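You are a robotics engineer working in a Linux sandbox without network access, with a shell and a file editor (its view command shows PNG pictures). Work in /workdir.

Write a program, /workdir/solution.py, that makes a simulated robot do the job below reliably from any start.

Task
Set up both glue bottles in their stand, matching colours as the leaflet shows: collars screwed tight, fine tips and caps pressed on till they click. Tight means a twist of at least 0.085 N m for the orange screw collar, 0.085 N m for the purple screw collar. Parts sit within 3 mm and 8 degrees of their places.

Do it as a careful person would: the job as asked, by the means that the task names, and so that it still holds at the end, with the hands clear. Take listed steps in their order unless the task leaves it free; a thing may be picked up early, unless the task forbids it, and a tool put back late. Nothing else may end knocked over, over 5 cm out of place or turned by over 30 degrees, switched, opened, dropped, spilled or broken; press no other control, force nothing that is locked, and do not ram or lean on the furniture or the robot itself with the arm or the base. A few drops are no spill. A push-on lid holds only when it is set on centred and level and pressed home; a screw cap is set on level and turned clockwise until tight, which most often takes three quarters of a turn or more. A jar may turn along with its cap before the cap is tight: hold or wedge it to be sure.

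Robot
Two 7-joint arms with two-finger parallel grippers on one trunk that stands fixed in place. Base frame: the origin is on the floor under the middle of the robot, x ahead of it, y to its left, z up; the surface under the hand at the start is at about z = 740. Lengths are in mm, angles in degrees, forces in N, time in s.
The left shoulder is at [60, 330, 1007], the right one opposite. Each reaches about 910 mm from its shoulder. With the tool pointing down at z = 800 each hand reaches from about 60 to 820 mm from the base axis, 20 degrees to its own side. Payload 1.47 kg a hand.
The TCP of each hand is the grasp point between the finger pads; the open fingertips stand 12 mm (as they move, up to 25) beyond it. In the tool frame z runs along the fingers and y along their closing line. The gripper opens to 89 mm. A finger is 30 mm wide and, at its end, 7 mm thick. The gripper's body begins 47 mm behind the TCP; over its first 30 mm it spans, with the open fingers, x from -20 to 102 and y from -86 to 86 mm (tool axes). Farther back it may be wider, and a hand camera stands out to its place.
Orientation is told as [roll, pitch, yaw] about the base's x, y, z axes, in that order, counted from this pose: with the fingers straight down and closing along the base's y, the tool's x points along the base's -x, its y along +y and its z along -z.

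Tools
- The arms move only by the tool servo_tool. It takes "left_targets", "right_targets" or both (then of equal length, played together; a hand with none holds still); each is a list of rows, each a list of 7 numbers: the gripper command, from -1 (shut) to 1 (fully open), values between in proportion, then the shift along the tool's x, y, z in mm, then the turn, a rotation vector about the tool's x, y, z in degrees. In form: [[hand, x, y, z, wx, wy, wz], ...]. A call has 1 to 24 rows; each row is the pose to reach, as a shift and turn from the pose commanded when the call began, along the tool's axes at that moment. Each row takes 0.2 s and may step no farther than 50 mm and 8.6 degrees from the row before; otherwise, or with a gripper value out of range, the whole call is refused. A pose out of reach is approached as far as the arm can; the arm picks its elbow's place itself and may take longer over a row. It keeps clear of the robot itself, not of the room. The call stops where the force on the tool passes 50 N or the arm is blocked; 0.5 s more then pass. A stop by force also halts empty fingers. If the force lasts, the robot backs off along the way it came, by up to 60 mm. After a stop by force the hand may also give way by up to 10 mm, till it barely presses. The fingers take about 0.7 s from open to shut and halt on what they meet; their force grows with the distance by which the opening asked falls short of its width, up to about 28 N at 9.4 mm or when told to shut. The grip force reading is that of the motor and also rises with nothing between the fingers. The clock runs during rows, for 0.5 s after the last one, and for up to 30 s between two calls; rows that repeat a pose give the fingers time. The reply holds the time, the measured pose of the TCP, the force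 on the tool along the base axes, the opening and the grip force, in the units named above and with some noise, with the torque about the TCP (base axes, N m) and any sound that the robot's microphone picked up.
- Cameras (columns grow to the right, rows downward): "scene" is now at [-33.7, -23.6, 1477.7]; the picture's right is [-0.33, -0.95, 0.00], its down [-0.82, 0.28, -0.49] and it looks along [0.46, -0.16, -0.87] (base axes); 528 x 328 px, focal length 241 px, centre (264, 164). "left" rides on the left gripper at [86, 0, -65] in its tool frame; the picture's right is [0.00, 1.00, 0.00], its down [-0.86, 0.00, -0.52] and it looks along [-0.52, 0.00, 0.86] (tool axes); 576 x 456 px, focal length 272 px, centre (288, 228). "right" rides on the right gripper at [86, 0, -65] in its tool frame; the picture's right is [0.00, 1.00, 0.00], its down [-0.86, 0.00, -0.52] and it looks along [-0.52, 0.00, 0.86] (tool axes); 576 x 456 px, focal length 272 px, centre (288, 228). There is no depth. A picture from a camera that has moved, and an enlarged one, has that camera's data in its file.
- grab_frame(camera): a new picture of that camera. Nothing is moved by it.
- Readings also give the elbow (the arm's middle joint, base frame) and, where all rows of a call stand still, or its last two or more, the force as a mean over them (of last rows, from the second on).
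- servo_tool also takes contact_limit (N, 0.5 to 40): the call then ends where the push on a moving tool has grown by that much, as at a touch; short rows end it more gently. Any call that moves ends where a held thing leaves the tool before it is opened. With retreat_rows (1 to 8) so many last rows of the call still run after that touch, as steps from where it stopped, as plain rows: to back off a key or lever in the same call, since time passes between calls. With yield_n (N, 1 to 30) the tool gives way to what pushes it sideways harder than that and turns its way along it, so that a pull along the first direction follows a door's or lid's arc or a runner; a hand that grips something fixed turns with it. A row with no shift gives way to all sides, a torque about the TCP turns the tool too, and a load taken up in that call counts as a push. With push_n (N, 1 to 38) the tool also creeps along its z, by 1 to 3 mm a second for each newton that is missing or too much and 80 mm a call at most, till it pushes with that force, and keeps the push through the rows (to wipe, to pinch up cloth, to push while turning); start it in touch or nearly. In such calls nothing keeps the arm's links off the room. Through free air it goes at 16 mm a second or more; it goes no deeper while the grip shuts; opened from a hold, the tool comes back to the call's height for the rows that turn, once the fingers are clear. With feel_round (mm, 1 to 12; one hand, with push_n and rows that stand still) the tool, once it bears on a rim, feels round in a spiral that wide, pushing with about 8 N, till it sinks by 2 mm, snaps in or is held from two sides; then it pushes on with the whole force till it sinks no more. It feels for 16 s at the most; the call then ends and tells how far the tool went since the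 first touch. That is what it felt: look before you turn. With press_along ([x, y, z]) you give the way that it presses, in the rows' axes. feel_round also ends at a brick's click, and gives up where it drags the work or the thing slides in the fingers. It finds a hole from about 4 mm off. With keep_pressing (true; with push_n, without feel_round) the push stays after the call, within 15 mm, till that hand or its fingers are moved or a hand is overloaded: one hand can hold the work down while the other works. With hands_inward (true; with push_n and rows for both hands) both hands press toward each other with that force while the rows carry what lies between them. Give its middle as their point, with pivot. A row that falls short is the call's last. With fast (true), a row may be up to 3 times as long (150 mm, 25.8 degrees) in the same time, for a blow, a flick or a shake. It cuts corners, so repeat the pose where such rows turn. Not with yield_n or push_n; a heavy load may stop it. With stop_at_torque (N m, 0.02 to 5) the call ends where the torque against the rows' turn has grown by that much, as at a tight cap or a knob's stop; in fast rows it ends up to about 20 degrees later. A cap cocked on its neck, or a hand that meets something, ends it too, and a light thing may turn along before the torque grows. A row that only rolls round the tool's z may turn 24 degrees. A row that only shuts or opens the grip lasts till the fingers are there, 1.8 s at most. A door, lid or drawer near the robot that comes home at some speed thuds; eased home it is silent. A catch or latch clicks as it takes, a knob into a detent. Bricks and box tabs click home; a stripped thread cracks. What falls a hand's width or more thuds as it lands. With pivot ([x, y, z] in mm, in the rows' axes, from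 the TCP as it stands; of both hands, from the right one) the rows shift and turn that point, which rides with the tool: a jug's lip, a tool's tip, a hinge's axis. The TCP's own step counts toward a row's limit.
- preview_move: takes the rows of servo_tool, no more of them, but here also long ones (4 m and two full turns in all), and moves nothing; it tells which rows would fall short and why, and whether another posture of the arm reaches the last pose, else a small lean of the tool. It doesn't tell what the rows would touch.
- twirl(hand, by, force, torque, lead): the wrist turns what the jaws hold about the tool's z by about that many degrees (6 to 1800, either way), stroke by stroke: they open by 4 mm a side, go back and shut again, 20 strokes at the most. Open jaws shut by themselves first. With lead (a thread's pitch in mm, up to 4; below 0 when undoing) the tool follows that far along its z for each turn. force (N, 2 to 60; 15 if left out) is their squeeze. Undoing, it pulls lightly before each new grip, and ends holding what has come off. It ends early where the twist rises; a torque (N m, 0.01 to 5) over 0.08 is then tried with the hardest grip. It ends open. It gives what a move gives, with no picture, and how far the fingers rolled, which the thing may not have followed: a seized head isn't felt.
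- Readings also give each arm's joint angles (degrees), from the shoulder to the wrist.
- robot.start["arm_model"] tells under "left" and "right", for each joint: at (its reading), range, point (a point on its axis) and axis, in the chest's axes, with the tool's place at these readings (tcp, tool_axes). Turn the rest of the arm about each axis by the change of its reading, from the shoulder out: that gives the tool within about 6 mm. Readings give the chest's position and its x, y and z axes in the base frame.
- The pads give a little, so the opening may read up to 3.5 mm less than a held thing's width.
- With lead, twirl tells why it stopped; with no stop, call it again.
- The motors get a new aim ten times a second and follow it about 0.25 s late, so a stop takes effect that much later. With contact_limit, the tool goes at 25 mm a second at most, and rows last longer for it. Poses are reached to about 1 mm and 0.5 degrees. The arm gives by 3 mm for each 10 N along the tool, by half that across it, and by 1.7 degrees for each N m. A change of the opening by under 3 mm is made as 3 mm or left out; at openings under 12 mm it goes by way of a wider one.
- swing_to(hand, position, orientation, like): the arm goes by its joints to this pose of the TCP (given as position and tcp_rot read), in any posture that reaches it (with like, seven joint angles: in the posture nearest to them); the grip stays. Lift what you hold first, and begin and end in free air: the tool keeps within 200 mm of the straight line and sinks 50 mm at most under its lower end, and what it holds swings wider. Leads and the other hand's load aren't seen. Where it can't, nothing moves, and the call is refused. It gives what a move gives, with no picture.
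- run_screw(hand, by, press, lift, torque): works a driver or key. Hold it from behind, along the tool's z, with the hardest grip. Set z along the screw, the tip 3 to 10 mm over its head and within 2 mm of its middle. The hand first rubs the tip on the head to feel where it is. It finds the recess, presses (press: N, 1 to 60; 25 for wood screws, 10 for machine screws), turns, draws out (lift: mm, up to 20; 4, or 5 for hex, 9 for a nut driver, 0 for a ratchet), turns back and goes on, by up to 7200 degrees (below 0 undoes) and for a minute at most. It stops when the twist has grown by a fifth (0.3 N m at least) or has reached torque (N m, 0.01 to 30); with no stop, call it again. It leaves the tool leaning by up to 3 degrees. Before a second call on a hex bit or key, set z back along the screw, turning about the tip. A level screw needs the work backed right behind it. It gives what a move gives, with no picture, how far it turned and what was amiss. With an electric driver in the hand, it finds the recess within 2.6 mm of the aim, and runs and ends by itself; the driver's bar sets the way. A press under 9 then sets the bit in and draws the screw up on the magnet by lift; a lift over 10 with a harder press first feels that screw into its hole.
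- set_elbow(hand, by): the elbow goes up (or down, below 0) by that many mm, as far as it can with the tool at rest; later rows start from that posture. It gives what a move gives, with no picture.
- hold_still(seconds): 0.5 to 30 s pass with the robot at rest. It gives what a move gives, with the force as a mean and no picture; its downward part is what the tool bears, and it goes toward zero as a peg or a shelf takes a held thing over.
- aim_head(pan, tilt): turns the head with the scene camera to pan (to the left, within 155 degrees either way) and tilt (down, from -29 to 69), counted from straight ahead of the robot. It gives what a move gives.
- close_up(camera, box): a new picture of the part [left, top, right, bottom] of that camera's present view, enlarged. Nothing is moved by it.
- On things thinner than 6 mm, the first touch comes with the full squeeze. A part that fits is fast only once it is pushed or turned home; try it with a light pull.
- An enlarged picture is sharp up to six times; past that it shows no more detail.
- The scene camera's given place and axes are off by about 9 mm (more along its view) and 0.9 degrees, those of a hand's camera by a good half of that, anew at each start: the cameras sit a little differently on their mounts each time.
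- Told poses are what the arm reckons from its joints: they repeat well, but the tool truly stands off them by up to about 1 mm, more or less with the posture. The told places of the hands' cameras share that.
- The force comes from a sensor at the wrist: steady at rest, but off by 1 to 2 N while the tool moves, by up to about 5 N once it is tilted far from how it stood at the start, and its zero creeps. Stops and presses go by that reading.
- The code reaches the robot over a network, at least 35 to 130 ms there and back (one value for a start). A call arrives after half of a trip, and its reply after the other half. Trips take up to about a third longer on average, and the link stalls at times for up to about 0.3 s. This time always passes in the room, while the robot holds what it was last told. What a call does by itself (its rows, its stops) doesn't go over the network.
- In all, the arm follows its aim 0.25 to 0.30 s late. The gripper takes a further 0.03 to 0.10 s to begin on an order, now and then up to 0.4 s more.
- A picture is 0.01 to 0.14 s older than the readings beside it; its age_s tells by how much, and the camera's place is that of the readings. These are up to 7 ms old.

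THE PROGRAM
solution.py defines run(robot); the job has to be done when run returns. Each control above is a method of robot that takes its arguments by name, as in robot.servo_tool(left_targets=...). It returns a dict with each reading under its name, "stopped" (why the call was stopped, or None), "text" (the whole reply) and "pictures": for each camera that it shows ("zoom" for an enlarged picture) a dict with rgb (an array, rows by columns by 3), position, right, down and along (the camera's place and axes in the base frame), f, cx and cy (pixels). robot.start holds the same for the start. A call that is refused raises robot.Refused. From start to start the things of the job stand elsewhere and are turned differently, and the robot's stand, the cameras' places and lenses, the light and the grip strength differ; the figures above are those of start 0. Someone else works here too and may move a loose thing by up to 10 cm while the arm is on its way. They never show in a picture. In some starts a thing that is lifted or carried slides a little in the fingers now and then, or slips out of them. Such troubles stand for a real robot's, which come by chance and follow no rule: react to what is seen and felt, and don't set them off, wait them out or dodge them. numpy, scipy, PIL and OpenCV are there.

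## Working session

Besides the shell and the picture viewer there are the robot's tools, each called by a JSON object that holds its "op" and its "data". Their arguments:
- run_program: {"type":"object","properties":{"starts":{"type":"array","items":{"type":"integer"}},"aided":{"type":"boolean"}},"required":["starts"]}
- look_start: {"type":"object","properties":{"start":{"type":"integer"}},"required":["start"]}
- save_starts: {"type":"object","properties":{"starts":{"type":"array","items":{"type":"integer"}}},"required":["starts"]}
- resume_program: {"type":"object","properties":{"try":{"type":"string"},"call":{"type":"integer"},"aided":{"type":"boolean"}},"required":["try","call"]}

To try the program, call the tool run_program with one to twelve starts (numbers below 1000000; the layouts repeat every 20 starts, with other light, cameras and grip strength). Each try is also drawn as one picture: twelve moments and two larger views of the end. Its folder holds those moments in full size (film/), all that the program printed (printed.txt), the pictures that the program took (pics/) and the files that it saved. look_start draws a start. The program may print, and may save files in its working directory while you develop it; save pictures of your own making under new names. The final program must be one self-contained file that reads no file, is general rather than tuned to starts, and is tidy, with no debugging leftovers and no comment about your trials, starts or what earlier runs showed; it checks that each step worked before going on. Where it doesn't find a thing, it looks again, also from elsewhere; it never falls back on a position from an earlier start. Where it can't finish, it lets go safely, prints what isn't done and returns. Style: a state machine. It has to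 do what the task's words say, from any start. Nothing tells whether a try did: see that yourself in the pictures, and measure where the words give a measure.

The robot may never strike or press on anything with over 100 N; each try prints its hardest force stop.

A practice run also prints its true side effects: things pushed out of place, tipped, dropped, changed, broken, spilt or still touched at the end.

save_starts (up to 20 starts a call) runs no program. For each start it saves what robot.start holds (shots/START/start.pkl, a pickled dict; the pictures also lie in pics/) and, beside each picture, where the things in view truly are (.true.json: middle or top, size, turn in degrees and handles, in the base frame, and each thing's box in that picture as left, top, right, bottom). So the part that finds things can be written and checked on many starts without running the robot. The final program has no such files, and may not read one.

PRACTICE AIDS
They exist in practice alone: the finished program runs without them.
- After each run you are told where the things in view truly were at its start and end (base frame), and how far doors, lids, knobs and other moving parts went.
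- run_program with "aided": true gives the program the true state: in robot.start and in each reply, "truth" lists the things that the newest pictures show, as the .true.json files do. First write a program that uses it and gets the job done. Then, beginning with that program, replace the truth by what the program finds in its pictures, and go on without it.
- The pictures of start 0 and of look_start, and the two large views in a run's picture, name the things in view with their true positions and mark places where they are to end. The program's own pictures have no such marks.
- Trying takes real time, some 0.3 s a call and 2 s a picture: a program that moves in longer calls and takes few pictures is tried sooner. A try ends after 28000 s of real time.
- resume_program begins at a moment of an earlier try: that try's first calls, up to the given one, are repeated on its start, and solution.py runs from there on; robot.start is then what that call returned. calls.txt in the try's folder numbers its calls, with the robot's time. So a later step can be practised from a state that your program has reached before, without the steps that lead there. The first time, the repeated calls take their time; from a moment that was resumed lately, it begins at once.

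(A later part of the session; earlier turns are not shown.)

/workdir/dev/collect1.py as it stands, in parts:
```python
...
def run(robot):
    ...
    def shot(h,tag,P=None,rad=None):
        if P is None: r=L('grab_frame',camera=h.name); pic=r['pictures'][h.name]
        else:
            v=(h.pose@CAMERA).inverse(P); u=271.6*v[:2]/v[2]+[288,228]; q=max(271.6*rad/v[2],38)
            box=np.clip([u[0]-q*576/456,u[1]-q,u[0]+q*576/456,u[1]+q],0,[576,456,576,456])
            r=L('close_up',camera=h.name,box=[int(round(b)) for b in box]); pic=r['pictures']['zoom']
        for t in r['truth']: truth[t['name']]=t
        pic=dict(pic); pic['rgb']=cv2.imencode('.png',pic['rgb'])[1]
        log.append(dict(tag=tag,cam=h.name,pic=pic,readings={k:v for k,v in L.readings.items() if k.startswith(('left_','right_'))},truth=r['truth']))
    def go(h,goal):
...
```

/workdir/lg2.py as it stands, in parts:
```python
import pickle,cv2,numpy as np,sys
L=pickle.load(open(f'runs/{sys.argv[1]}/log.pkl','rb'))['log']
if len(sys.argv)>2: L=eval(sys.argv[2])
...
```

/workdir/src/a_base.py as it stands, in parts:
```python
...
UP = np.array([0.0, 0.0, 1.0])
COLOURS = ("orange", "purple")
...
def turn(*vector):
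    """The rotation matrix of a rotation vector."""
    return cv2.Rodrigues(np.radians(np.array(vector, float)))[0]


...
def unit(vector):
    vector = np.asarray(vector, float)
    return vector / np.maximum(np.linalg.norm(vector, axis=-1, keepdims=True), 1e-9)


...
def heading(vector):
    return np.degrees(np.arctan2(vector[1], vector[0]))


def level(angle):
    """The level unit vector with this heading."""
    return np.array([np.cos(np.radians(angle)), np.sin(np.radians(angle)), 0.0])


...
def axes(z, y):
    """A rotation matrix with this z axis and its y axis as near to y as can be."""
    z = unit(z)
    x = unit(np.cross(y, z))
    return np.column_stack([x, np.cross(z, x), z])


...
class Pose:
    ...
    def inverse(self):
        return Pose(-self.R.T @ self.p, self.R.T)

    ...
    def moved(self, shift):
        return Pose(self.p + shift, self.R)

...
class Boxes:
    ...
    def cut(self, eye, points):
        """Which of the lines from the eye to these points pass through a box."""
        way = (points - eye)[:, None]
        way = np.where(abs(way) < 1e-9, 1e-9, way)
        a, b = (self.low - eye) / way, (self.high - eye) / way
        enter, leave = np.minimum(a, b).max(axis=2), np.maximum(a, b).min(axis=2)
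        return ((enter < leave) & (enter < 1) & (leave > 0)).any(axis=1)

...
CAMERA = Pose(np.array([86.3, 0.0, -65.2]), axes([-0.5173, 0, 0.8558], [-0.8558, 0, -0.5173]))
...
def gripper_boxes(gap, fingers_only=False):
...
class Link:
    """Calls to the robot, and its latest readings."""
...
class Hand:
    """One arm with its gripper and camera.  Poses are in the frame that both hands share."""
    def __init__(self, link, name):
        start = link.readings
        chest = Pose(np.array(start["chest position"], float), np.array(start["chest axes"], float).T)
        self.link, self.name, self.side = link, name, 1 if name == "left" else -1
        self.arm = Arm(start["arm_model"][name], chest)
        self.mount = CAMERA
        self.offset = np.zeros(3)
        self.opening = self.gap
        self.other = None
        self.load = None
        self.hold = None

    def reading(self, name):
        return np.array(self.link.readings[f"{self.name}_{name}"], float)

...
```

View /workdir/v/b.png

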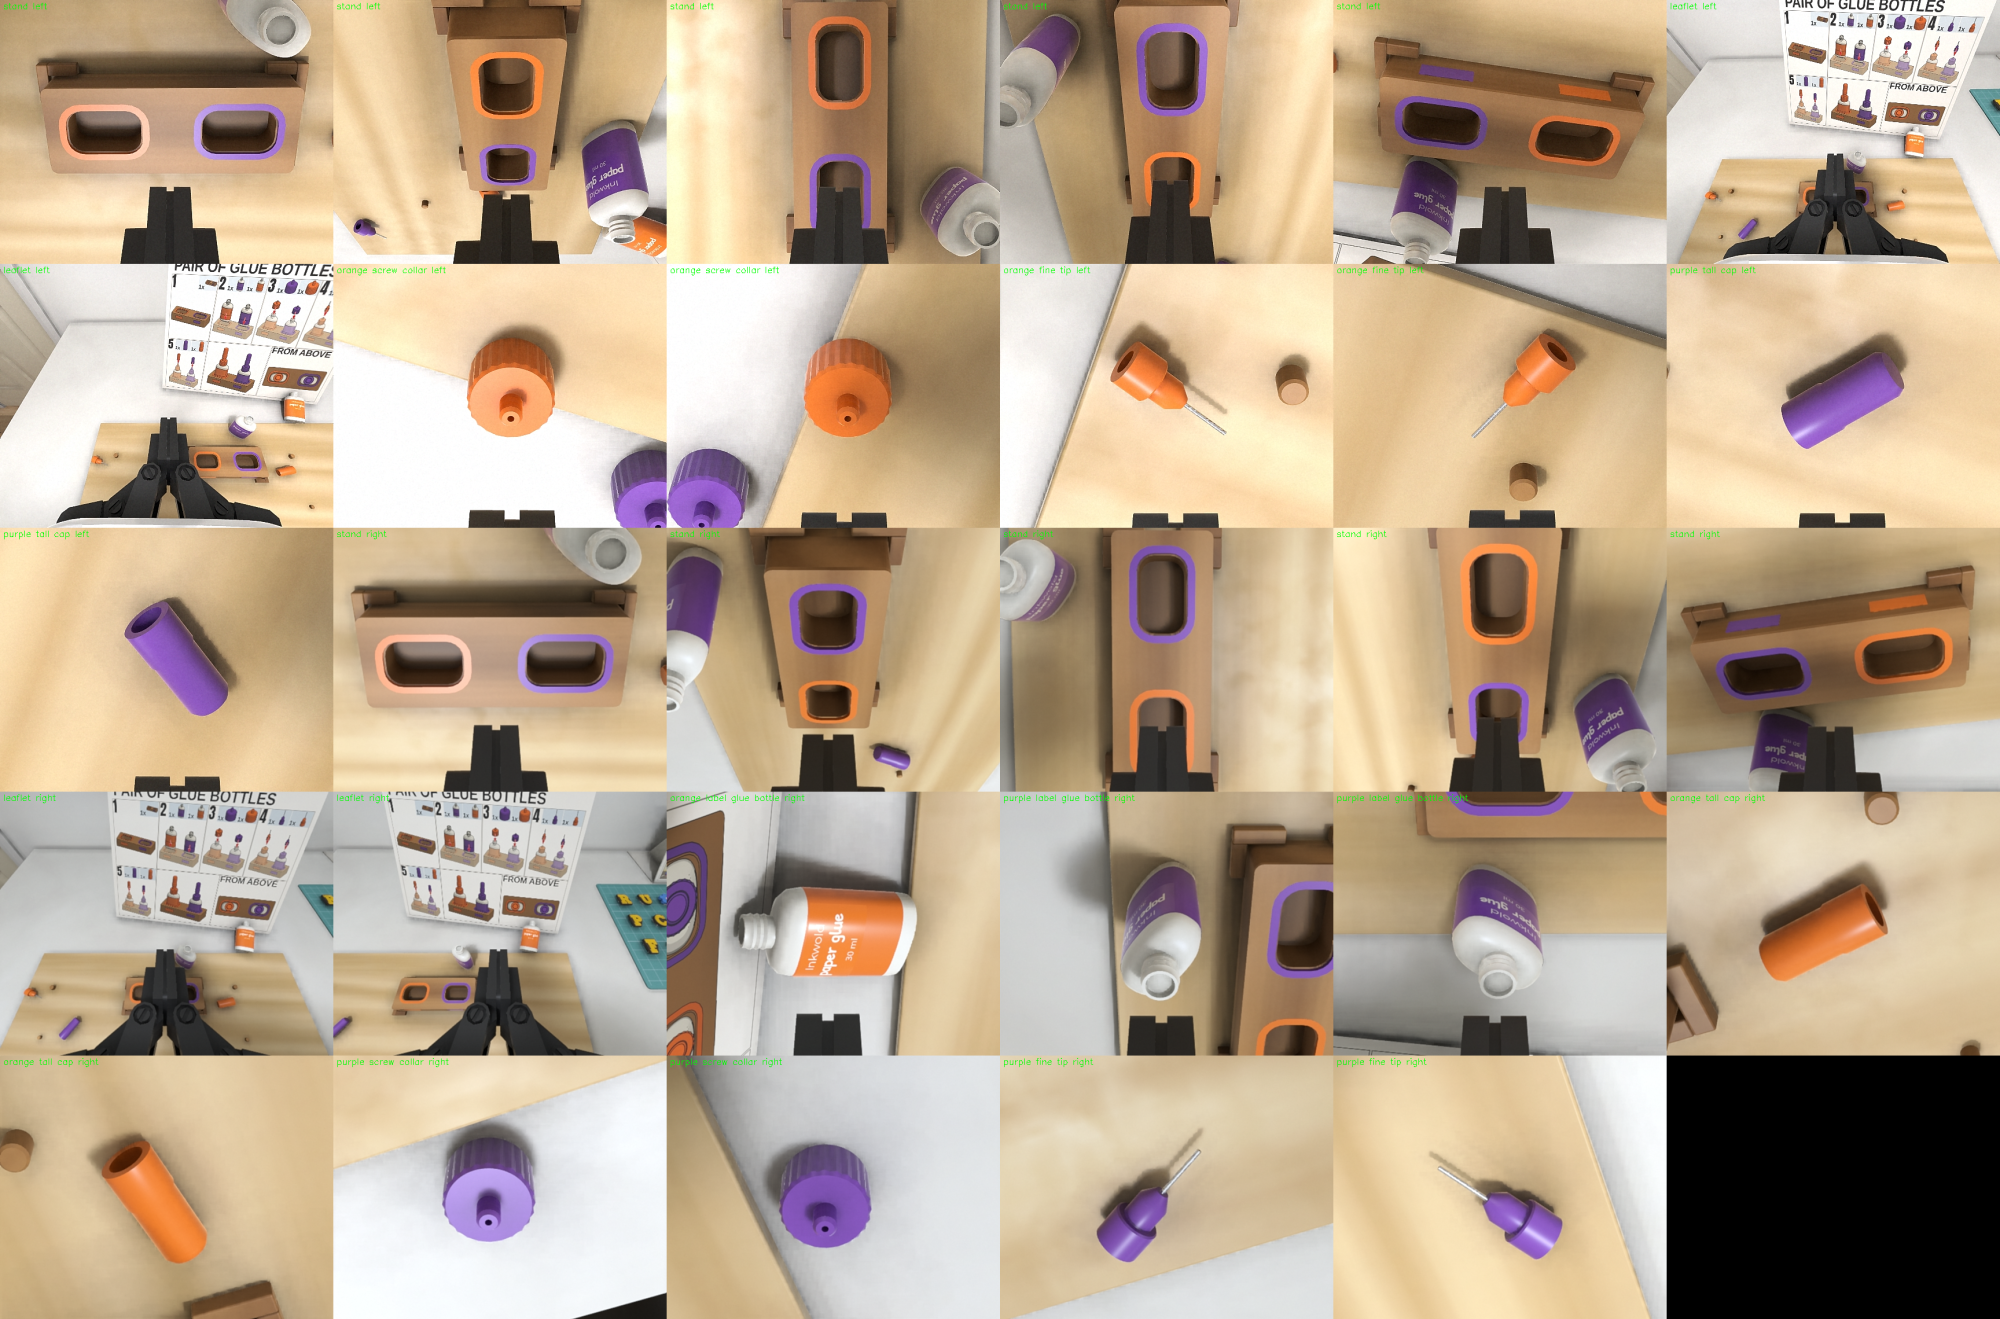

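View /workdir/v/a.png

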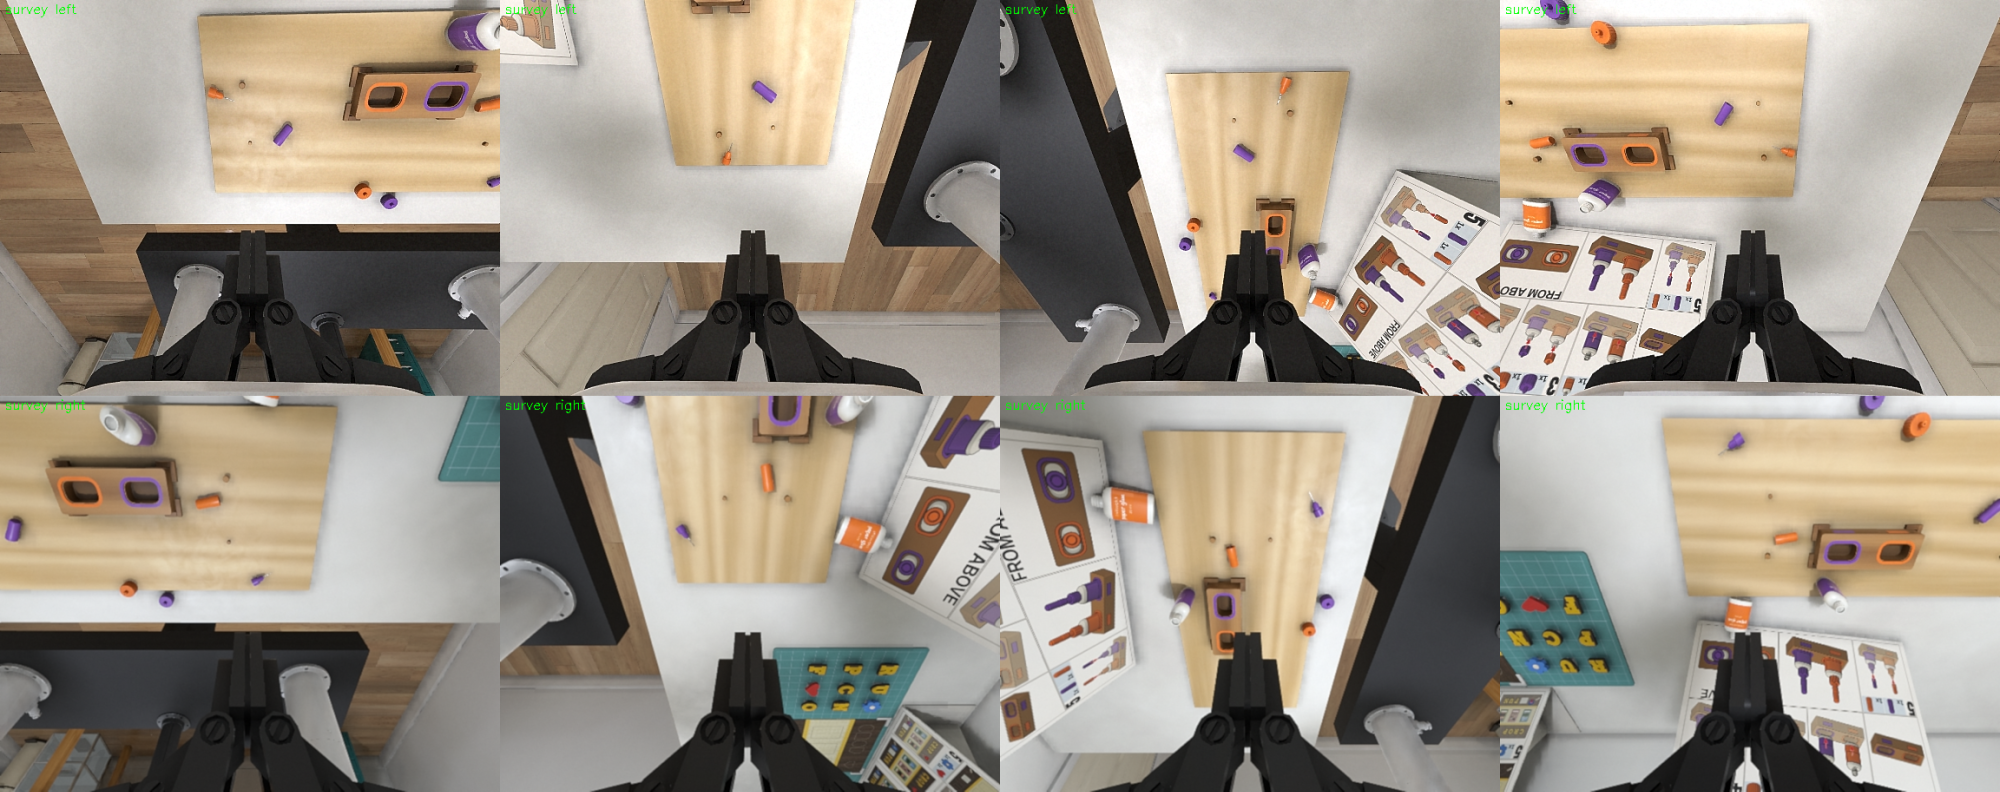

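```bash
cd /workdir; cat > src/b_view.py <<'EOF'


# ------------------------------------------------------------------------------------------------ pictures

class View:
    """A picture from a hand's camera, with the places of both grippers at that moment."""

    def __init__(self, hand, picture):
        self.hand = hand
        self.rgb = cv2.GaussianBlur(np.asarray(picture["rgb"], np.float32), (0, 0), 0.8)
        self.size = np.array(self.rgb.shape[1::-1])
        self.f, self.centre = float(picture["f"]), np.array([picture["cx"], picture["cy"]], float) - 0.5
        facing = np.array([picture["right"], picture["down"], picture["along"]], float).T
        self.tool = Pose(hand.reading("position"), Rotation.from_matrix(facing @ CAMERA.R.T).as_matrix())
        self.blinds = [(each.pose, gripper_boxes(round(each.gap), each is hand)) for each in (hand, hand.other)]

    @property
    def camera(self):
        return self.tool.moved(-self.hand.offset) @ self.hand.mount

    def project(self, points, camera=None):
        seen = (camera or self.camera).inverse(points)
        return self.f * seen[..., :2] / np.maximum(seen[..., 2:], 1) + self.centre

    def rays(self, pixels):
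        slopes = (np.asarray(pixels, float) - self.centre) / self.f
        return unit(np.concatenate([slopes, np.ones_like(slopes[..., :1])], axis=-1) @ self.camera.R.T)

    def at_height(self, pixels, height):
        """Where the rays through these pixels meet a level plane."""
        eye, rays = self.camera.p, self.rays(pixels)
        return eye + rays * (height - eye[2]) / np.minimum(rays[..., 2:], -0.05)

    def scale(self, point):
        """Pixels to a mm at this point."""
        return self.f / max(self.camera.inverse(point)[2], 1)

    def frames(self, points, border=3):
        pixels = self.project(points)
        return ((pixels > border) & (pixels < self.size - 1 - border)).all(axis=-1)

    def shows(self, points, blinds=()):
        """Which of the points lie in the picture and are hidden by no gripper and none of the blinds."""
        shown = self.frames(points)
        for pose, boxes in [*self.blinds, *blinds]:
            shown &= ~boxes.cut(pose.inverse(self.camera.p), pose.inverse(points))
        return shown

    @cached_property
    def tints(self):
        """How orange and how purple each pixel is, whatever its brightness."""
        red, green, blue = cv2.split(np.log(self.rgb + 12))
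        return {"orange": red - green, "purple": np.minimum(blue - green, red - green + 0.25)}


def sample(image, pixels, outside=None):
    """The image at a two-dimensional array of pixel places."""
    border = dict(borderMode=cv2.BORDER_REPLICATE) if outside is None else dict(borderValue=outside)
    return cv2.remap(image, np.asarray(pixels, np.float32), None, cv2.INTER_LINEAR, **border)


def find_edges(image, pixels, normals, reach):
    """How far out along each normal the image falls most steeply (a colour image: changes), and by how much."""
    steps = np.arange(-np.ceil(reach) - 1, np.ceil(reach) + 2)
    lines = pixels[:, None] + steps[:, None] * normals[:, None]
    profile = sum(sample(image, lines + aside * (normals[:, None, ::-1] * [1, -1])) for aside in (-1.5, 0, 1.5)) / 3
    fall = profile[:, :-2] - profile[:, 2:]
    if fall.ndim == 3:
        fall = np.linalg.norm(fall, axis=2)
    rows, best = np.arange(len(fall)), np.clip(fall.argmax(axis=1), 1, fall.shape[1] - 2)
    before, peak, after = fall[rows, best - 1], fall[rows, best], fall[rows, best + 1]
    nudge = np.clip((before - after) / np.minimum(2 * (before - 2 * peak + after), -1e-9), -1, 1)
    return steps[best + 1] + nudge, peak


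def grid(low, high, pitch):
    """The points of a level grid, as rows along x."""
    return np.stack(np.meshgrid(np.arange(low[0], high[0], pitch), np.arange(low[1], high[1], pitch), [0.0]),
                    axis=-1)[:, :, 0]
EOF
cat > dev/off.py <<'EOF'
"""offline harness: exec the src parts, build Views from logs"""
import sys,os,pickle,glob,time
os.chdir('/workdir')
for f in sorted(glob.glob('src/*.py')): exec(compile(open(f).read(),f,'exec'),globals())
np.set_printoptions(precision=2,suppress=True,linewidth=220)
RUNS=sorted(glob.glob('runs/02[345]_start*'),key=lambda r:int(r.split('start')[1])%20)
class Fake:
    def __init__(s,start): s.start=start
def load(run):
    D=pickle.load(open(run+'/log.pkl','rb'))
    L=Link(Fake(D['start'])); H={n:Hand(L,n) for n in('left','right')}
    H['left'].other=H['right']; H['right'].other=H['left']
    V=[]
    for e in D['log']:
        L.readings.update(e['readings']); pic=dict(e['pic']); pic['rgb']=cv2.imdecode(pic['rgb'],1)
        v=View(H[e['cam']],pic); v.tag=e['tag']; V.append(v)
    return H,V,D.get('truth')
def show(ims,n=4,w=2000,path='v/a.png'):
    ims=[np.clip(i,0,255).astype('u1') for i in ims]
    ims=[cv2.cvtColor(i,cv2.COLOR_GRAY2RGB) if i.ndim==2 else i for i in ims]
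    h,ww=max(i.shape[0] for i in ims),max(i.shape[1] for i in ims)
    ims=[cv2.copyMakeBorder(i,0,h-i.shape[0],0,ww-i.shape[1],cv2.BORDER_CONSTANT) for i in ims]
    while len(ims)%n: ims.append(ims[0]*0)
    im=np.vstack([np.hstack(ims[i:i+n]) for i in range(0,len(ims),n)])[...,::-1]
    s=min(1,w/im.shape[1]); cv2.imwrite(path,cv2.resize(im,None,fx=s,fy=s,interpolation=cv2.INTER_AREA))
def label(im,t,y=15):
    im=np.ascontiguousarray(np.clip(im,0,255).astype('u1')); cv2.putText(im,t,(5,y),0,.55,(0,160,0),2); return im
EOF
cat > t1.py <<'EOF'
exec(open('dev/off.py').read())
ims=[]
for r in RUNS[::2]:
    H,V,T=load(r)
    S=np.array(T['glue bottle stand']['centre'])
    G=grid((-200,-330),(130,330),1.)+[S[0],S[1],755]
    for v in (V[0],[v for v in V if v.tag=='survey'][4]):
        pass
    a,b=V[0],[v for v in V if v.tag=='survey'][4]
    A,B=sample(a.rgb,a.project(G),0),sample(b.rgb,b.project(G),0)
    im=np.where((G[...,1]>S[1])[...,None],A,B)
    ims.append(label(im,r[-7:]))
show(ims,6)
EOF
python3 t1.py
```

```text
(no output)
```

View /workdir/v/a.png

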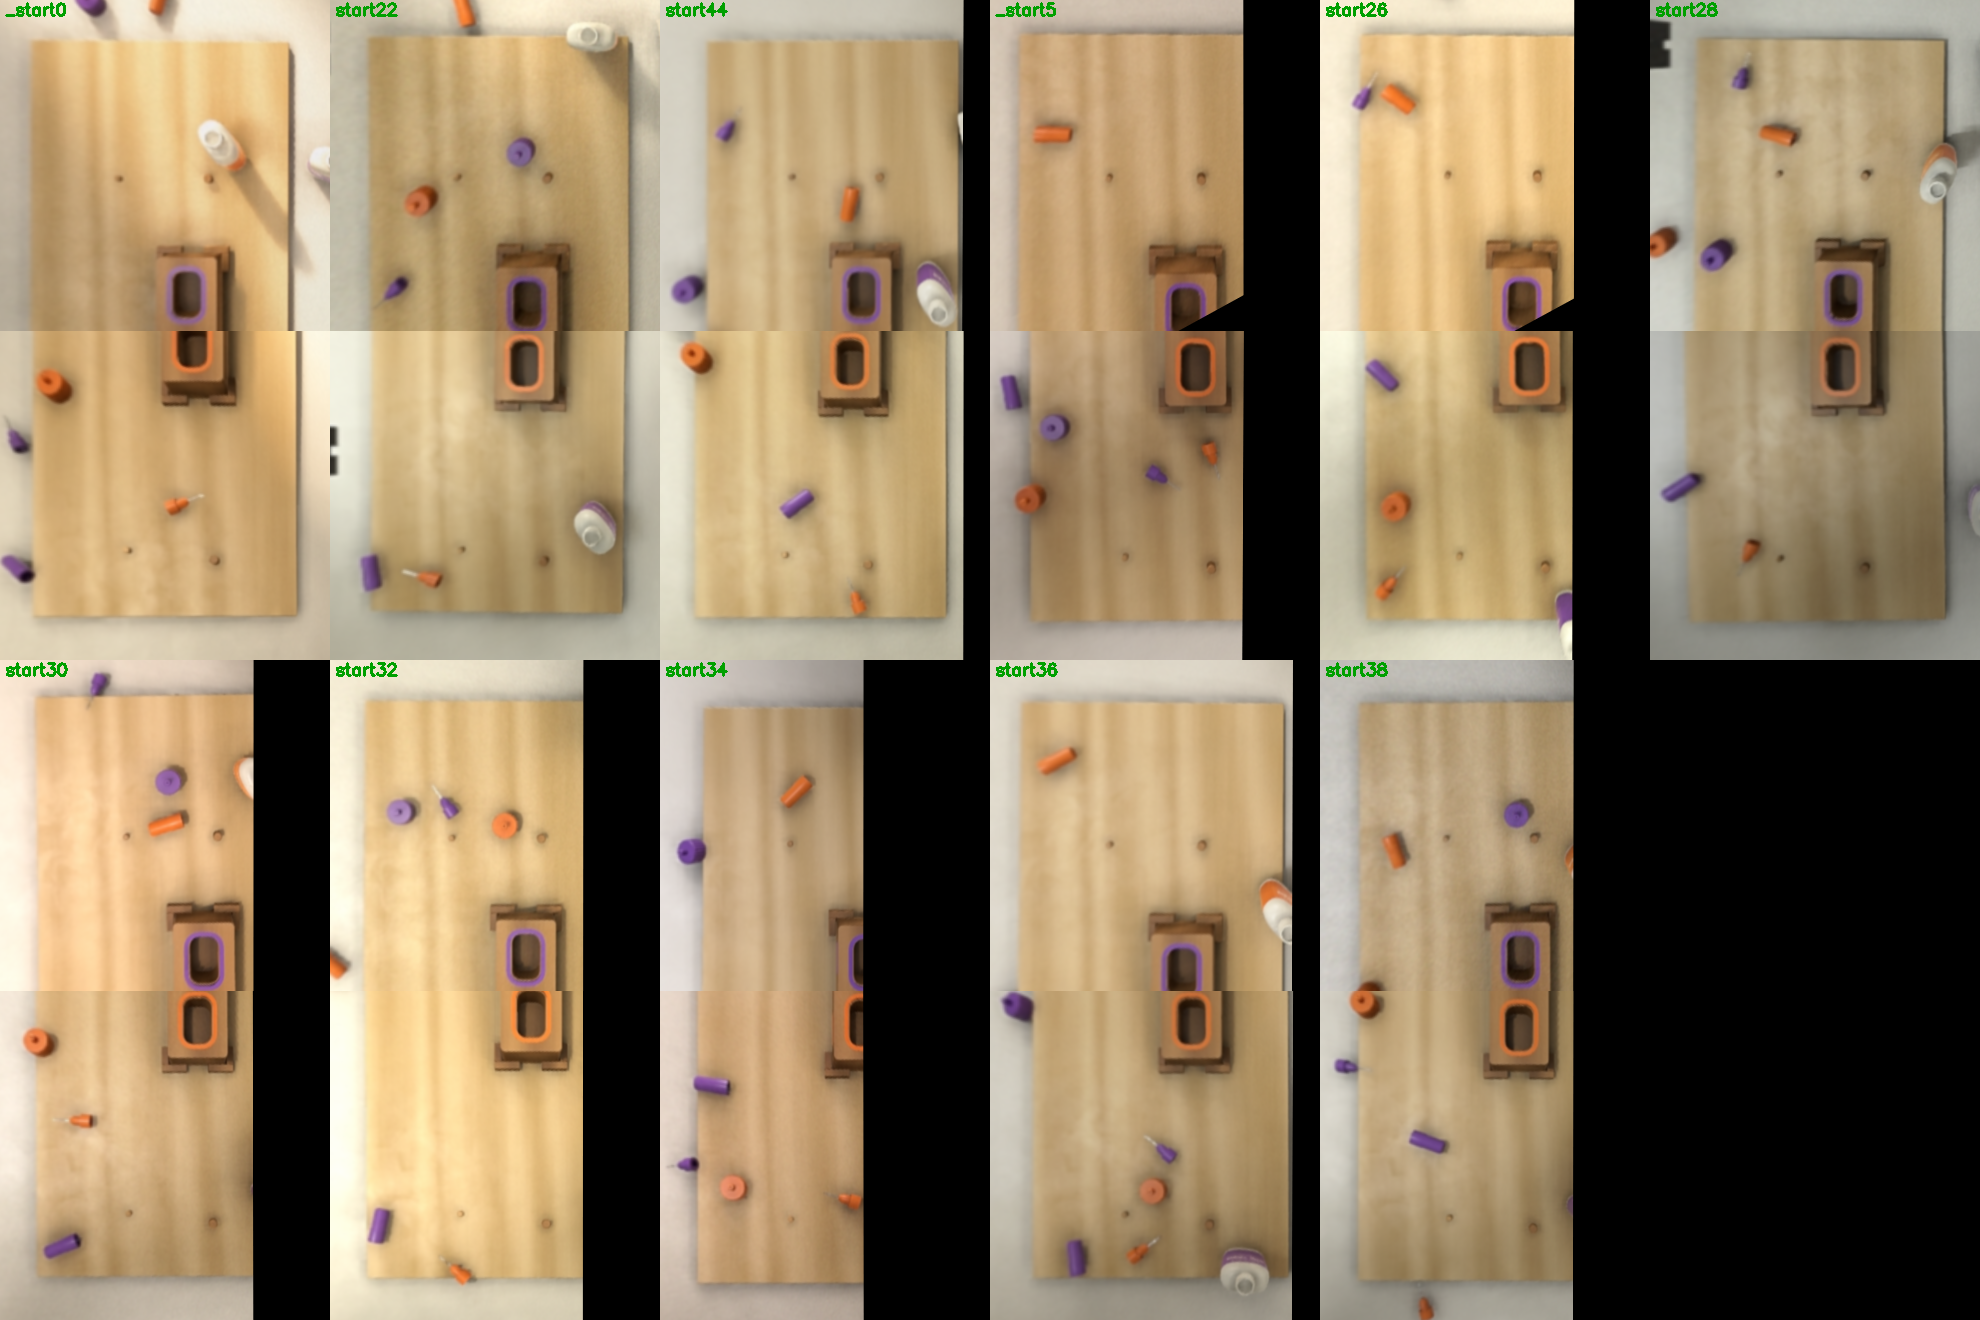

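```bash
cd /workdir; cat > src/c_stand.py <<'EOF'


# ---------------------------------------------------------------------- the stand, and camera calibration

STAND_HEIGHT = 37.0
SOCKETS = {"orange": np.array([0, 40.0, 0]), "purple": np.array([0, -40.0, 0])}
RING_CORNER_CENTRE = np.array([4.0, 12.5])
RING_CORNER_RADIUS = 14.3
RING_WIDTH = 3.7


def ring_distance(points):
    """How far level points lie outside the outer edge of a ring round the origin."""
    beyond = abs(points[..., :2]) - RING_CORNER_CENTRE
    return np.linalg.norm(np.maximum(beyond, 0), axis=-1) + np.minimum(beyond.max(axis=-1), 0) - RING_CORNER_RADIUS


def ring_outline():
    """Points of a ring's outer edge, and the edge's direction there."""
    normals = np.array([level(angle) for angle in np.arange(7.5, 360, 15)])
    corners = np.sign(normals) * [*RING_CORNER_CENTRE, 0] + RING_CORNER_RADIUS * normals
    sides = [(level(angle) * (reach + RING_CORNER_RADIUS) + level(angle + 90) * along, level(angle))
             for angle, reach, half in zip((0, 90, 180, 270), [*RING_CORNER_CENTRE] * 2, [*RING_CORNER_CENTRE[::-1]] * 2)
             for along in np.linspace(-half, half, int(half / 1.3))]
    points, normals = np.r_[corners, [s[0] for s in sides]], np.r_[normals, [s[1] for s in sides]]
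    return points, np.cross(UP, normals)


def spot_stand(view, around, radius, turns):
    """The best match of the pair of rings at the height of a point: its strength and the stand's pose."""
    pitch = max(1.0, 1.2 / view.scale(around)) if radius < 100 else 2.0
    ground = grid(around - radius - 70, around + radius + 70, pitch) + around[2] * UP
    pixels = view.project(ground)
    maps = {colour: sample(view.tints[colour], pixels, 0.0) for colour in COLOURS}
    patch = grid((-34, -34), (34.1, 34.1), pitch)
    patch -= patch.mean(axis=(0, 1))
    best = (-1.0, None)
    for angle in turns:
        rotation = turn(0, 0, angle)
        outside = ring_distance(patch @ rotation)
        ring, rim = abs(outside + RING_WIDTH / 2) < RING_WIDTH / 2, abs(outside - 3.5) < 2
        kernel = (ring / ring.sum() - rim / rim.sum()).astype(np.float32)
        matches = []
        for colour in COLOURS:
            shift = np.c_[np.eye(2), -(rotation @ SOCKETS[colour])[:2] / pitch]
            match = cv2.filter2D(maps[colour], -1, kernel)
            matches.append(np.maximum(cv2.warpAffine(match, shift, match.shape[::-1]), 0))
        match = np.sqrt(matches[0] * matches[1]) * matches[1]
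        row, column = np.unravel_index(match.argmax(), match.shape)
        if match[row, column] > best[0]:
            best = (float(match[row, column]), Pose(ground[row, column], rotation))
    return best


def find_stand(views, table):
    """The pose of the middle of the stand's top on which several views agree, or None."""
    around = np.array([480, 0, table + STAND_HEIGHT])
    spotted = [spot_stand(view, around, 330, range(0, 360, 10)) for view in views]
    groups = [[(strength, other) for strength, other in spotted if strength > 0.02
               and np.linalg.norm(other.p - pose.p) < 35 and other.R[:, 1] @ pose.R[:, 1] > 0.95]
              for _, pose in spotted]
    group = max(groups, key=lambda members: sum(strength for strength, _ in members))
    if len(group) < 2:
        return None
    across = np.mean([pose.R[:, 1] for _, pose in group], axis=0)
    return Pose(np.mean([pose.p for _, pose in group], axis=0), axes(UP, across))


class Calibration:
    """Fits the cameras' mounts, the offset between the arms and the stand's pose to views of the rings."""

    SPREAD = np.array([30, 30, 3, 10] + [8, 8, 8, 1, 1, 1, 0.8, 0.8, 0.8] * 2)

    def __init__(self, hands, views, stand):
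        self.hands, self.views, self.guess = hands, views, stand
        points, tangents = ring_outline()
        self.points = np.concatenate([points + SOCKETS[colour] for colour in COLOURS])
        self.tangents = np.tile(tangents, (2, 1))
        self.colours = np.repeat(COLOURS, len(points))
        self.values = np.zeros(len(self.SPREAD))

    def apply(self, values):
        for hand, own in zip(self.hands, values[4:].reshape(2, 9)):
            hand.mount = Pose(CAMERA.p + own[:3], turn(*own[3:6]) @ CAMERA.R)
            hand.offset = own[6:]
        return Pose(self.guess.p + values[:3], turn(0, 0, values[3]) @ self.guess.R)

    def outline(self, view, stand):
        pixels = view.project(stand(self.points))
        tangents = unit(view.project(stand(self.points + 0.1 * self.tangents)) - pixels)
        return pixels, tangents[:, ::-1] * [-1, 1]

    def solve(self, sightings, tolerance):
        """Sightings hold a view, which points it shows, where it shows them and the edge's normals there."""
        def misses(values):
            stand = self.apply(values)
            return np.concatenate([((view.project(stand(self.points[shown])) - pixels[shown]) * normals[shown]).sum(axis=1)
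                                   / view.scale(stand.p) for view, shown, pixels, normals in sightings]
                                  + [tolerance * values / self.SPREAD])
        result = least_squares(misses, self.values, loss="soft_l1", f_scale=tolerance, x_scale=self.SPREAD, max_nfev=12)
        self.values = result.x
        return self.apply(self.values), float(np.median(abs(result.fun)))

    def run(self):
        """The stand's pose, and the median miss of the rings' edges."""
        stand = self.apply(self.values)
        turns = heading(stand.R[:, 0]) + np.arange(-8, 9, 2)
        sightings = []
        for view in self.views:
            strength, apparent = spot_stand(view, stand.p, 30, turns)
            if strength > 0.02:
                sightings.append((view, view.shows(apparent(self.points)), *self.outline(view, apparent)))
        stand, miss = self.solve(sightings, 1.0)
        for reach, fine in ((3, False), (2, False), (1.2, True), (0.9, True)):
            sightings = []
            for view in self.views:
                pixels, normals = self.outline(view, stand)
                span = max(reach * view.scale(stand.p), 2)
                orange, purple = (find_edges(view.rgb if fine else view.tints[colour], pixels, normals, span)[0]
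                                  for colour in COLOURS)
                found = pixels + np.where(self.colours == "orange", orange, purple)[:, None] * normals
                sightings.append((view, view.shows(stand(self.points)), found, normals))
            stand, miss = self.solve(sightings, reach / 5)
        return stand, miss
EOF
cat > t1.py <<'EOF'
exec(open('dev/off.py').read())
out={}
for r in RUNS:
    H,V,T=load(r)
    S=np.array(T['glue bottle stand']['centre'])+[0,0,14]
    t=time.time()
    sv=[v for v in V if v.tag=='survey']
    st=find_stand(sv,740); t1=time.time()
    print(r[-7:],st.p-S,np.array([spot_stand(v,np.array([480,0,777.]),330,range(0,360,10))[0] for v in sv]))
    t2=time.time()
    c=Calibration(list(H.values()),[v for v in V if v.tag=='stand'],st); st,miss=c.run()
    print('     ',st.p-S,'%.1f %.1f'%(heading(st.R[:,0]),T['glue bottle stand']['yaw']+90),'miss %.3f'%miss,c.values[4:13],c.values[13:],'t %.1f %.1f'%(t1-t,time.time()-t2))
    out[r]=(st.p,st.R,c.values)
pickle.dump(out,open('dev/cal.pkl','wb'))
EOF
python3 t1.py
```

```text
_start0 [-1.6 -2.8  0. ] [0.18 0.01 0.02 0.2  0.13 0.06 0.17 0.25]
      [-0.17 -0.19  0.58] 0.6 0.0 miss 0.090 [-3.33 -8.16 11.92 -0.38  0.18 -0.85  0.51  0.72 -0.37] [ 1.5  -2.2  -1.   -0.02  0.85 -0.47 -0.51 -0.72  0.43] t 3.3 0.8
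start21 [0.4 0.4 0. ] [0.14 0.01 0.01 0.23 0.16 0.04 0.18 0.22]
      [ 0.4   0.33 -0.  ] 0.3 0.0 miss 0.111 [ 1.96 -2.87  0.38 -0.6  -0.8  -0.32  0.62  0.12 -0.14] [ 1.34 -3.06 -3.15 -0.11 -0.01 -0.4  -0.62 -0.12  0.14] t 3.2 0.8
start22 [1.   2.67 0.  ] [0.19 0.04 0.13 0.25 0.23 0.18 0.06 0.22]
      [ 0.06 -0.13  0.37] -0.2 0.0 miss 0.077 [ 2.55  1.21 -3.5   0.39 -0.1   0.66  0.01  0.13  0.14] [-4.26  1.37  7.17  0.89  0.18  0.16 -0.01 -0.14 -0.11] t 3.1 0.8
start23 [-3.2  0.4  0. ] [0.12 0.01 0.02 0.19 0.26 0.06 0.18 0.25]
      [-0.11  0.37  0.16] -0.0 0.0 miss 0.065 [-2.89 -1.13 -3.33  0.12  0.56 -0.18 -0.09  0.04  0.1 ] [ 3.73 -8.27 -1.3   0.05 -0.38  0.52  0.09 -0.04 -0.09] t 3.1 0.7
start44 [-0.67 -0.67  0.  ] [0.16 0.01 0.03 0.23 0.2  0.05 0.13 0.21]
      [ 0.31 -0.5   0.12] -0.2 0.0 miss 0.091 [ 8.95 -0.59 -4.3  -0.21 -0.16  0.23 -0.91 -0.   -0.44] [ 3.36  0.65 -2.73  0.48 -0.95  0.37  0.91  0.    0.46] t 3.0 0.7
_start4 [2.33 4.33 0.  ] [0.28 0.01 0.05 0.16 0.18 0.04 0.13 0.2 ]
      [0.16 0.96 0.47] 0.2 0.0 miss 0.087 [ 6.94  1.46 -7.28  1.11 -0.36  0.6  -0.26 -0.15 -0.49] [ 0.83 -0.89  2.55 -0.45  0.23 -0.51  0.26  0.14  0.55] t 2.9 0.7
_start5 [1.33 4.   0.  ] [0.31 0.22 0.2  0.2  0.03 0.03 0.09 0.19]
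      [-0.07 -0.04 -0.07] -0.3 0.0 miss 0.080 [-5.71 -2.59  5.18 -0.55  0.2  -0.04 -0.16 -0.06  0.65] [ 2.07 -5.45 11.26 -0.08  0.25  0.56  0.16  0.06 -0.66] t 2.9 0.7
start45 [ 2.   -3.33  0.  ] [0.28 0.32 0.18 0.21 0.03 0.02 0.04 0.21]
      [ 0.29 -0.09 -0.57] 0.5 0.0 miss 0.077 [ 3.07 -1.76  3.61  0.46  0.13 -0.82  0.16  0.01  0.62] [ 1.14  4.19  0.42 -0.29 -0.13 -0.51 -0.16 -0.   -0.71] t 2.9 0.6
start26 [1.33 2.   0.  ] [0.28 0.21 0.19 0.19 0.03 0.03 0.11 0.21]
      [ 1.04 -0.03 -1.52] 0.1 0.0 miss 0.177 [-1.45 -5.01  9.4  -0.49 -1.21 -0.85 -0.45 -0.42 -0.14] [-3.23  0.4   5.4   0.67  0.22  0.39  0.45  0.42  0.04] t 2.9 0.7
start27 [0.67 1.67 0.  ] [0.14 0.19 0.16 0.22 0.12 0.02 0.02 0.1 ]
      [-0.02  0.31 -0.46] -0.6 0.0 miss 0.100 [-1.3  -0.21 -5.61  0.32  0.31  1.04 -0.38  0.11  0.43] [ 1.15  4.48  5.17  0.16 -0.25  0.63  0.38 -0.11 -0.48] t 3.2 0.7
start28 [-1.33 -3.    0.  ] [0.18 0.04 0.15 0.26 0.16 0.11 0.03 0.23]
      [ 0.04 -0.2  -0.38] 0.9 0.0 miss 0.114 [ 2.51  2.12  4.72  0.47 -0.12 -1.7   0.51 -0.61 -0.17] [ 2.72 -1.42 -8.49  0.2  -0.15 -0.26 -0.5   0.61  0.14] t 3.1 0.7
start29 [-1.67 -3.33  0.  ] [0.06 0.02 0.15 0.17 0.11 0.01 0.16 0.18]
      [ 0.23 -0.23  0.14] -0.9 0.0 miss 0.092 [ 0.6   1.27  0.86  0.08 -0.03  1.23  0.22 -0.78  1.13] [ 7.91 -3.28 -8.55  0.07 -0.03  1.1  -0.21  0.79 -1.08] t 3.0 0.7
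start30 [1.   1.67 0.  ] [0.31 0.01 0.17 0.2  0.27 0.05 0.13 0.19]
      [-0.02  0.14  0.39] 0.2 0.0 miss 0.052 [ 2.64 -1.33 -0.9   0.08 -0.07 -0.41  0.04 -0.    0.11] [-0.12 -5.77  7.21  0.04 -0.05 -0.95 -0.04  0.   -0.08] t 3.1 0.7
start31 [ 0.33 -2.    0.  ] [0.24 0.04 0.17 0.21 0.2  0.02 0.04 0.21]
      [0.11 0.09 0.19] 0.4 0.0 miss 0.089 [-0.3  -2.82  3.11  0.42  0.49 -0.67 -0.48  0.33 -0.36] [ 5.12 -0.74 -3.28 -0.34 -0.37 -0.84  0.48 -0.33  0.38] t 2.8 0.7
start32 [-1.   -2.67  0.  ] [0.25 0.02 0.12 0.21 0.25 0.02 0.16 0.19]
      [-0.49  0.43  0.37] 0.2 0.0 miss 0.149 [-3.24  4.11  3.06  0.62  0.62  0.04  0.43 -0.1  -0.14] [ 4.   -5.   -0.57 -0.36 -0.05 -0.15 -0.43  0.1   0.17] t 2.9 0.7
start33 [0.  3.6 0. ] [0.2  0.02 0.03 0.25 0.19 0.01 0.05 0.25]
      [ 0.18  0.73 -0.23] 0.6 0.0 miss 0.101 [-2.05 -2.37 -3.36 -0.01  0.74 -0.75  0.04  0.09  0.01] [ 0.02 -8.03  8.91 -0.2  -0.34 -0.66 -0.04 -0.09 -0.03] t 2.9 0.7
start34 [-1.67 -2.33  0.  ] [0.06 0.01 0.13 0.17 0.07 0.05 0.18 0.17]
      [-0.29 -0.01  0.45] 0.0 0.0 miss 0.090 [ 0.82  0.84  2.28 -0.6  -0.36 -0.18 -0.13 -0.14 -0.43] [-1.16 -0.38 -3.22 -0.81 -0.63  0.16  0.13  0.14  0.47] t 3.0 0.7
start35 [0.8 2.  0. ] [0.19 0.27 0.15 0.17 0.01 0.02 0.02 0.15]
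      [-0.03  0.83  0.  ] 0.6 0.0 miss 0.082 [ 3.25 -4.1   9.15 -0.36 -0.01 -0.49  0.18  0.64 -0.38] [-5.97 -4.8   3.38  0.39  0.48 -0.39 -0.18 -0.64  0.38] t 3.0 0.7
start36 [0.   4.67 0.  ] [0.23 0.02 0.06 0.23 0.2  0.07 0.11 0.21]
      [-0.24  0.26 -0.11] -0.3 0.0 miss 0.094 [-4.57 -1.53  1.21 -0.23  0.08  0.32 -0.26 -0.13  0.12] [ 2.56  0.65 11.59 -0.49 -0.17  0.67  0.26  0.13 -0.13] t 3.1 0.7
start37 [-5.   -3.33  0.  ] [0.14 0.01 0.11 0.16 0.08 0.04 0.14 0.15]
      [-0.3   0.53 -0.81] 0.5 0.0 miss 0.067 [10.7  -2.4  -0.19 -0.15  0.12 -1.38 -0.13  0.   -0.14] [ 5.41 -5.06 -8.02  0.4  -0.18 -0.43  0.14  0.    0.09] t 3.1 0.8
start38 [-0.33 -0.67  0.  ] [0.3  0.01 0.16 0.22 0.27 0.01 0.14 0.19]
      [ 0.3  -0.12 -0.06] -0.4 0.0 miss 0.102 [ 1.06  3.21 -3.91 -0.13  0.18  0.53  0.07  0.27  0.26] [-0.49 -1.66 -5.37 -0.31  0.47 -0.1  -0.07 -0.27 -0.26] t 3.3 0.7
start39 [ 0.4 -2.8  0. ] [0.2  0.01 0.04 0.26 0.11 0.12 0.07 0.17]
      [-0.12 -0.25 -0.22] -0.0 0.0 miss 0.073 [-4.46 -3.69  7.7  -0.14  0.04  0.3  -0.43  0.06  0.18] [-0.33  2.31  3.23 -0.31 -0.25  0.37  0.43 -0.05 -0.19] t 3.0 0.8
```

```bash
cd /workdir; cat > t1.py <<'EOF'
exec(open('dev/off.py').read())
out={}
for r in RUNS:
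    H,V,T=load(r)
    S=np.array(T['glue bottle stand']['centre'])+[0,0,14]
    sv=[v for v in V if v.tag=='survey']
    st=Pose(S+[2,3,0],np.eye(3))
    t2=time.time()
    use=[v for v in V if v.tag in('stand','survey','leaflet') and v.shows(st(np.array([[0,-40,0],[0,40,0.]]))).all() or v.tag=='stand']
    c=Calibration(list(H.values()),use,st); st,miss=c.run()
    print(r[-7:],len(use),st.p-S,'%.1f'%(heading(st.R[:,0])),'miss %.3f'%miss,c.values[4:13],c.values[13:],'t %.1f'%(time.time()-t2))
    out[r]=(st.p,st.R,c.values)
pickle.dump(out,open('dev/cal.pkl','wb'))
EOF
python3 t1.py
```

```text
_start0 17 [-0.19 -0.08  0.75] -0.1 miss 0.181 [-3.63 -6.37 11.48 -0.25  0.33 -0.15  0.39  0.66 -0.62] [ 2.96 -0.31 -0.5   0.04  0.42  0.35 -0.39 -0.66  0.74] t 1.2
start21 17 [0.38 0.36 0.09] -0.0 miss 0.165 [ 1.09 -1.84 -0.33 -0.48 -0.53 -0.03  0.57  0.09 -0.08] [ 1.23 -2.29 -2.84 -0.07 -0.03 -0.09 -0.57 -0.09  0.09] t 1.2
start22 16 [ 0.01 -0.11  0.54] -0.1 miss 0.109 [ 2.71  1.62 -3.34  0.53 -0.16  0.62  0.04  0.11 -0.01] [-4.08  0.21  7.03  0.67  0.11 -0.09 -0.05 -0.12  0.05] t 1.1
start23 17 [-0.07  0.38  0.22] 0.1 miss 0.127 [-2.78 -1.49 -2.77  0.05  0.5  -0.23 -0.09  0.04 -0.17] [ 3.46 -8.58 -1.99  0.06 -0.28  0.37  0.09 -0.05  0.19] t 1.1
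start44 17 [ 0.32 -0.41  0.07] -0.1 miss 0.154 [ 9.45 -0.97 -4.   -0.23 -0.28  0.08 -0.87 -0.06 -0.6 ] [ 2.85  0.53 -2.05  0.5  -0.95  0.27  0.86  0.05  0.62] t 1.1
_start4 17 [0.19 0.93 0.54] 0.2 miss 0.140 [ 7.25  0.83 -7.32  0.95 -0.43  0.57 -0.27 -0.11 -0.52] [ 0.35 -0.18  1.74 -0.31  0.42 -0.4   0.26  0.11  0.58] t 1.1
_start5 17 [-0.05 -0.03 -0.08] 0.1 miss 0.130 [-5.65 -3.32  6.06 -0.52  0.13 -0.47 -0.06 -0.04  0.32] [ 2.28 -6.46 11.16 -0.09  0.16  0.1   0.06  0.04 -0.33] t 1.1
start45 17 [ 0.27 -0.13  0.2 ] 0.0 miss 0.151 [ 2.76 -0.15  3.15  0.58  0.22 -0.24  0.11 -0.    0.24] [ 1.18  5.29 -0.95 -0.25 -0.17 -0.05 -0.11 -0.   -0.22] t 1.1
start26 17 [ 0.97  0.37 -1.89] -0.2 miss 0.312 [-3.4  -2.3   9.95 -0.1  -0.62 -0.05 -0.42 -0.02 -1.54] [-5.04 -1.15  4.01  0.2   0.74  0.37  0.41  0.02  0.89] t 1.2
start27 14 [-0.07  0.32  0.11] -0.0 miss 0.159 [-1.02 -1.37 -5.11  0.36  0.21  0.41 -0.2   0.12 -0.32] [ 1.49  2.49  4.42  0.   -0.43 -0.09  0.2  -0.12  0.33] t 1.0
start28 16 [ 0.   -0.14 -0.43] 0.1 miss 0.217 [ 1.87  4.55  3.21  0.55  0.19 -0.64  0.43 -0.55 -0.07] [ 3.08 -0.94 -8.31 -0.03 -0.23  0.34 -0.43  0.55  0.04] t 1.1
start29 15 [ 0.34 -0.15 -0.4 ] -0.0 miss 0.201 [-1.08 -1.3   0.91 -0.05  0.58  0.19  0.41 -0.68 -0.02] [ 8.01 -4.41 -8.67  0.22 -0.12  0.36 -0.41  0.67 -0.01] t 0.9
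start30 18 [-0.01  0.09  0.6 ] 0.0 miss 0.094 [ 2.37 -0.83 -1.39  0.13 -0.   -0.24 -0.01 -0.03  0.29] [ 0.31 -5.5   7.18  0.03 -0.14 -0.79  0.01  0.03 -0.25] t 1.1
start31 17 [ 0.15  0.14 -0.01] -0.0 miss 0.128 [-0.48 -1.85  3.51  0.48  0.56 -0.29 -0.51  0.39 -0.72] [ 4.93  0.45 -3.77 -0.24 -0.28 -0.44  0.5  -0.39  0.72] t 1.1
start32 18 [-0.4   0.38  0.75] 0.1 miss 0.289 [-0.82  2.8   3.59  0.37 -0.07 -0.21  0.43 -0.23  0.24] [ 4.21 -3.65 -0.15 -0.13 -0.14  0.17 -0.43  0.23 -0.19] t 1.1
start33 16 [ 0.18  0.78 -0.12] 0.1 miss 0.148 [-1.01 -1.64 -2.93 -0.06  0.46 -0.29  0.03  0.06 -0.04] [-0.98 -6.52  8.59 -0.03 -0.09 -0.23 -0.03 -0.06  0.03] t 1.1
start34 15 [-0.28 -0.    0.5 ] 0.0 miss 0.139 [ 0.02  0.88  1.9  -0.59 -0.12 -0.16 -0.13 -0.14 -0.56] [-1.34 -0.4  -3.87 -0.77 -0.54  0.09  0.13  0.13  0.63] t 1.0
start35 15 [-0.01  0.88  0.  ] -0.1 miss 0.134 [ 2.71 -2.71  8.39 -0.29  0.21  0.07  0.11  0.68 -0.36] [-5.77 -3.65  3.57  0.38  0.43  0.21 -0.11 -0.69  0.36] t 1.0
start36 17 [-0.19  0.25 -0.23] 0.0 miss 0.160 [-4.29 -3.11  2.4  -0.4  -0.06 -0.2  -0.16 -0.15 -0.31] [ 1.91  0.53 10.78 -0.34  0.05  0.37  0.16  0.14  0.29] t 1.2
start37 15 [-0.29  0.57 -0.52] -0.0 miss 0.151 [10.86 -1.08 -0.46 -0.16  0.06 -0.78 -0.23  0.   -0.06] [ 5.15 -3.57 -8.52  0.49 -0.08  0.12  0.23 -0.    0.02] t 0.9
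start38 18 [ 0.32 -0.    0.21] -0.0 miss 0.181 [ 1.02  2.49 -4.08 -0.15  0.24  0.2   0.14  0.24 -0.2 ] [ 0.52 -1.82 -5.37 -0.21  0.15 -0.33 -0.15 -0.24  0.22] t 1.2
start39 16 [-0.12 -0.26 -0.16] -0.1 miss 0.111 [-3.78 -3.75  8.12 -0.18 -0.17  0.33 -0.41  0.06  0.09] [-0.32  1.89  2.78 -0.38 -0.21  0.28  0.41 -0.07 -0.1 ] t 1.1
```

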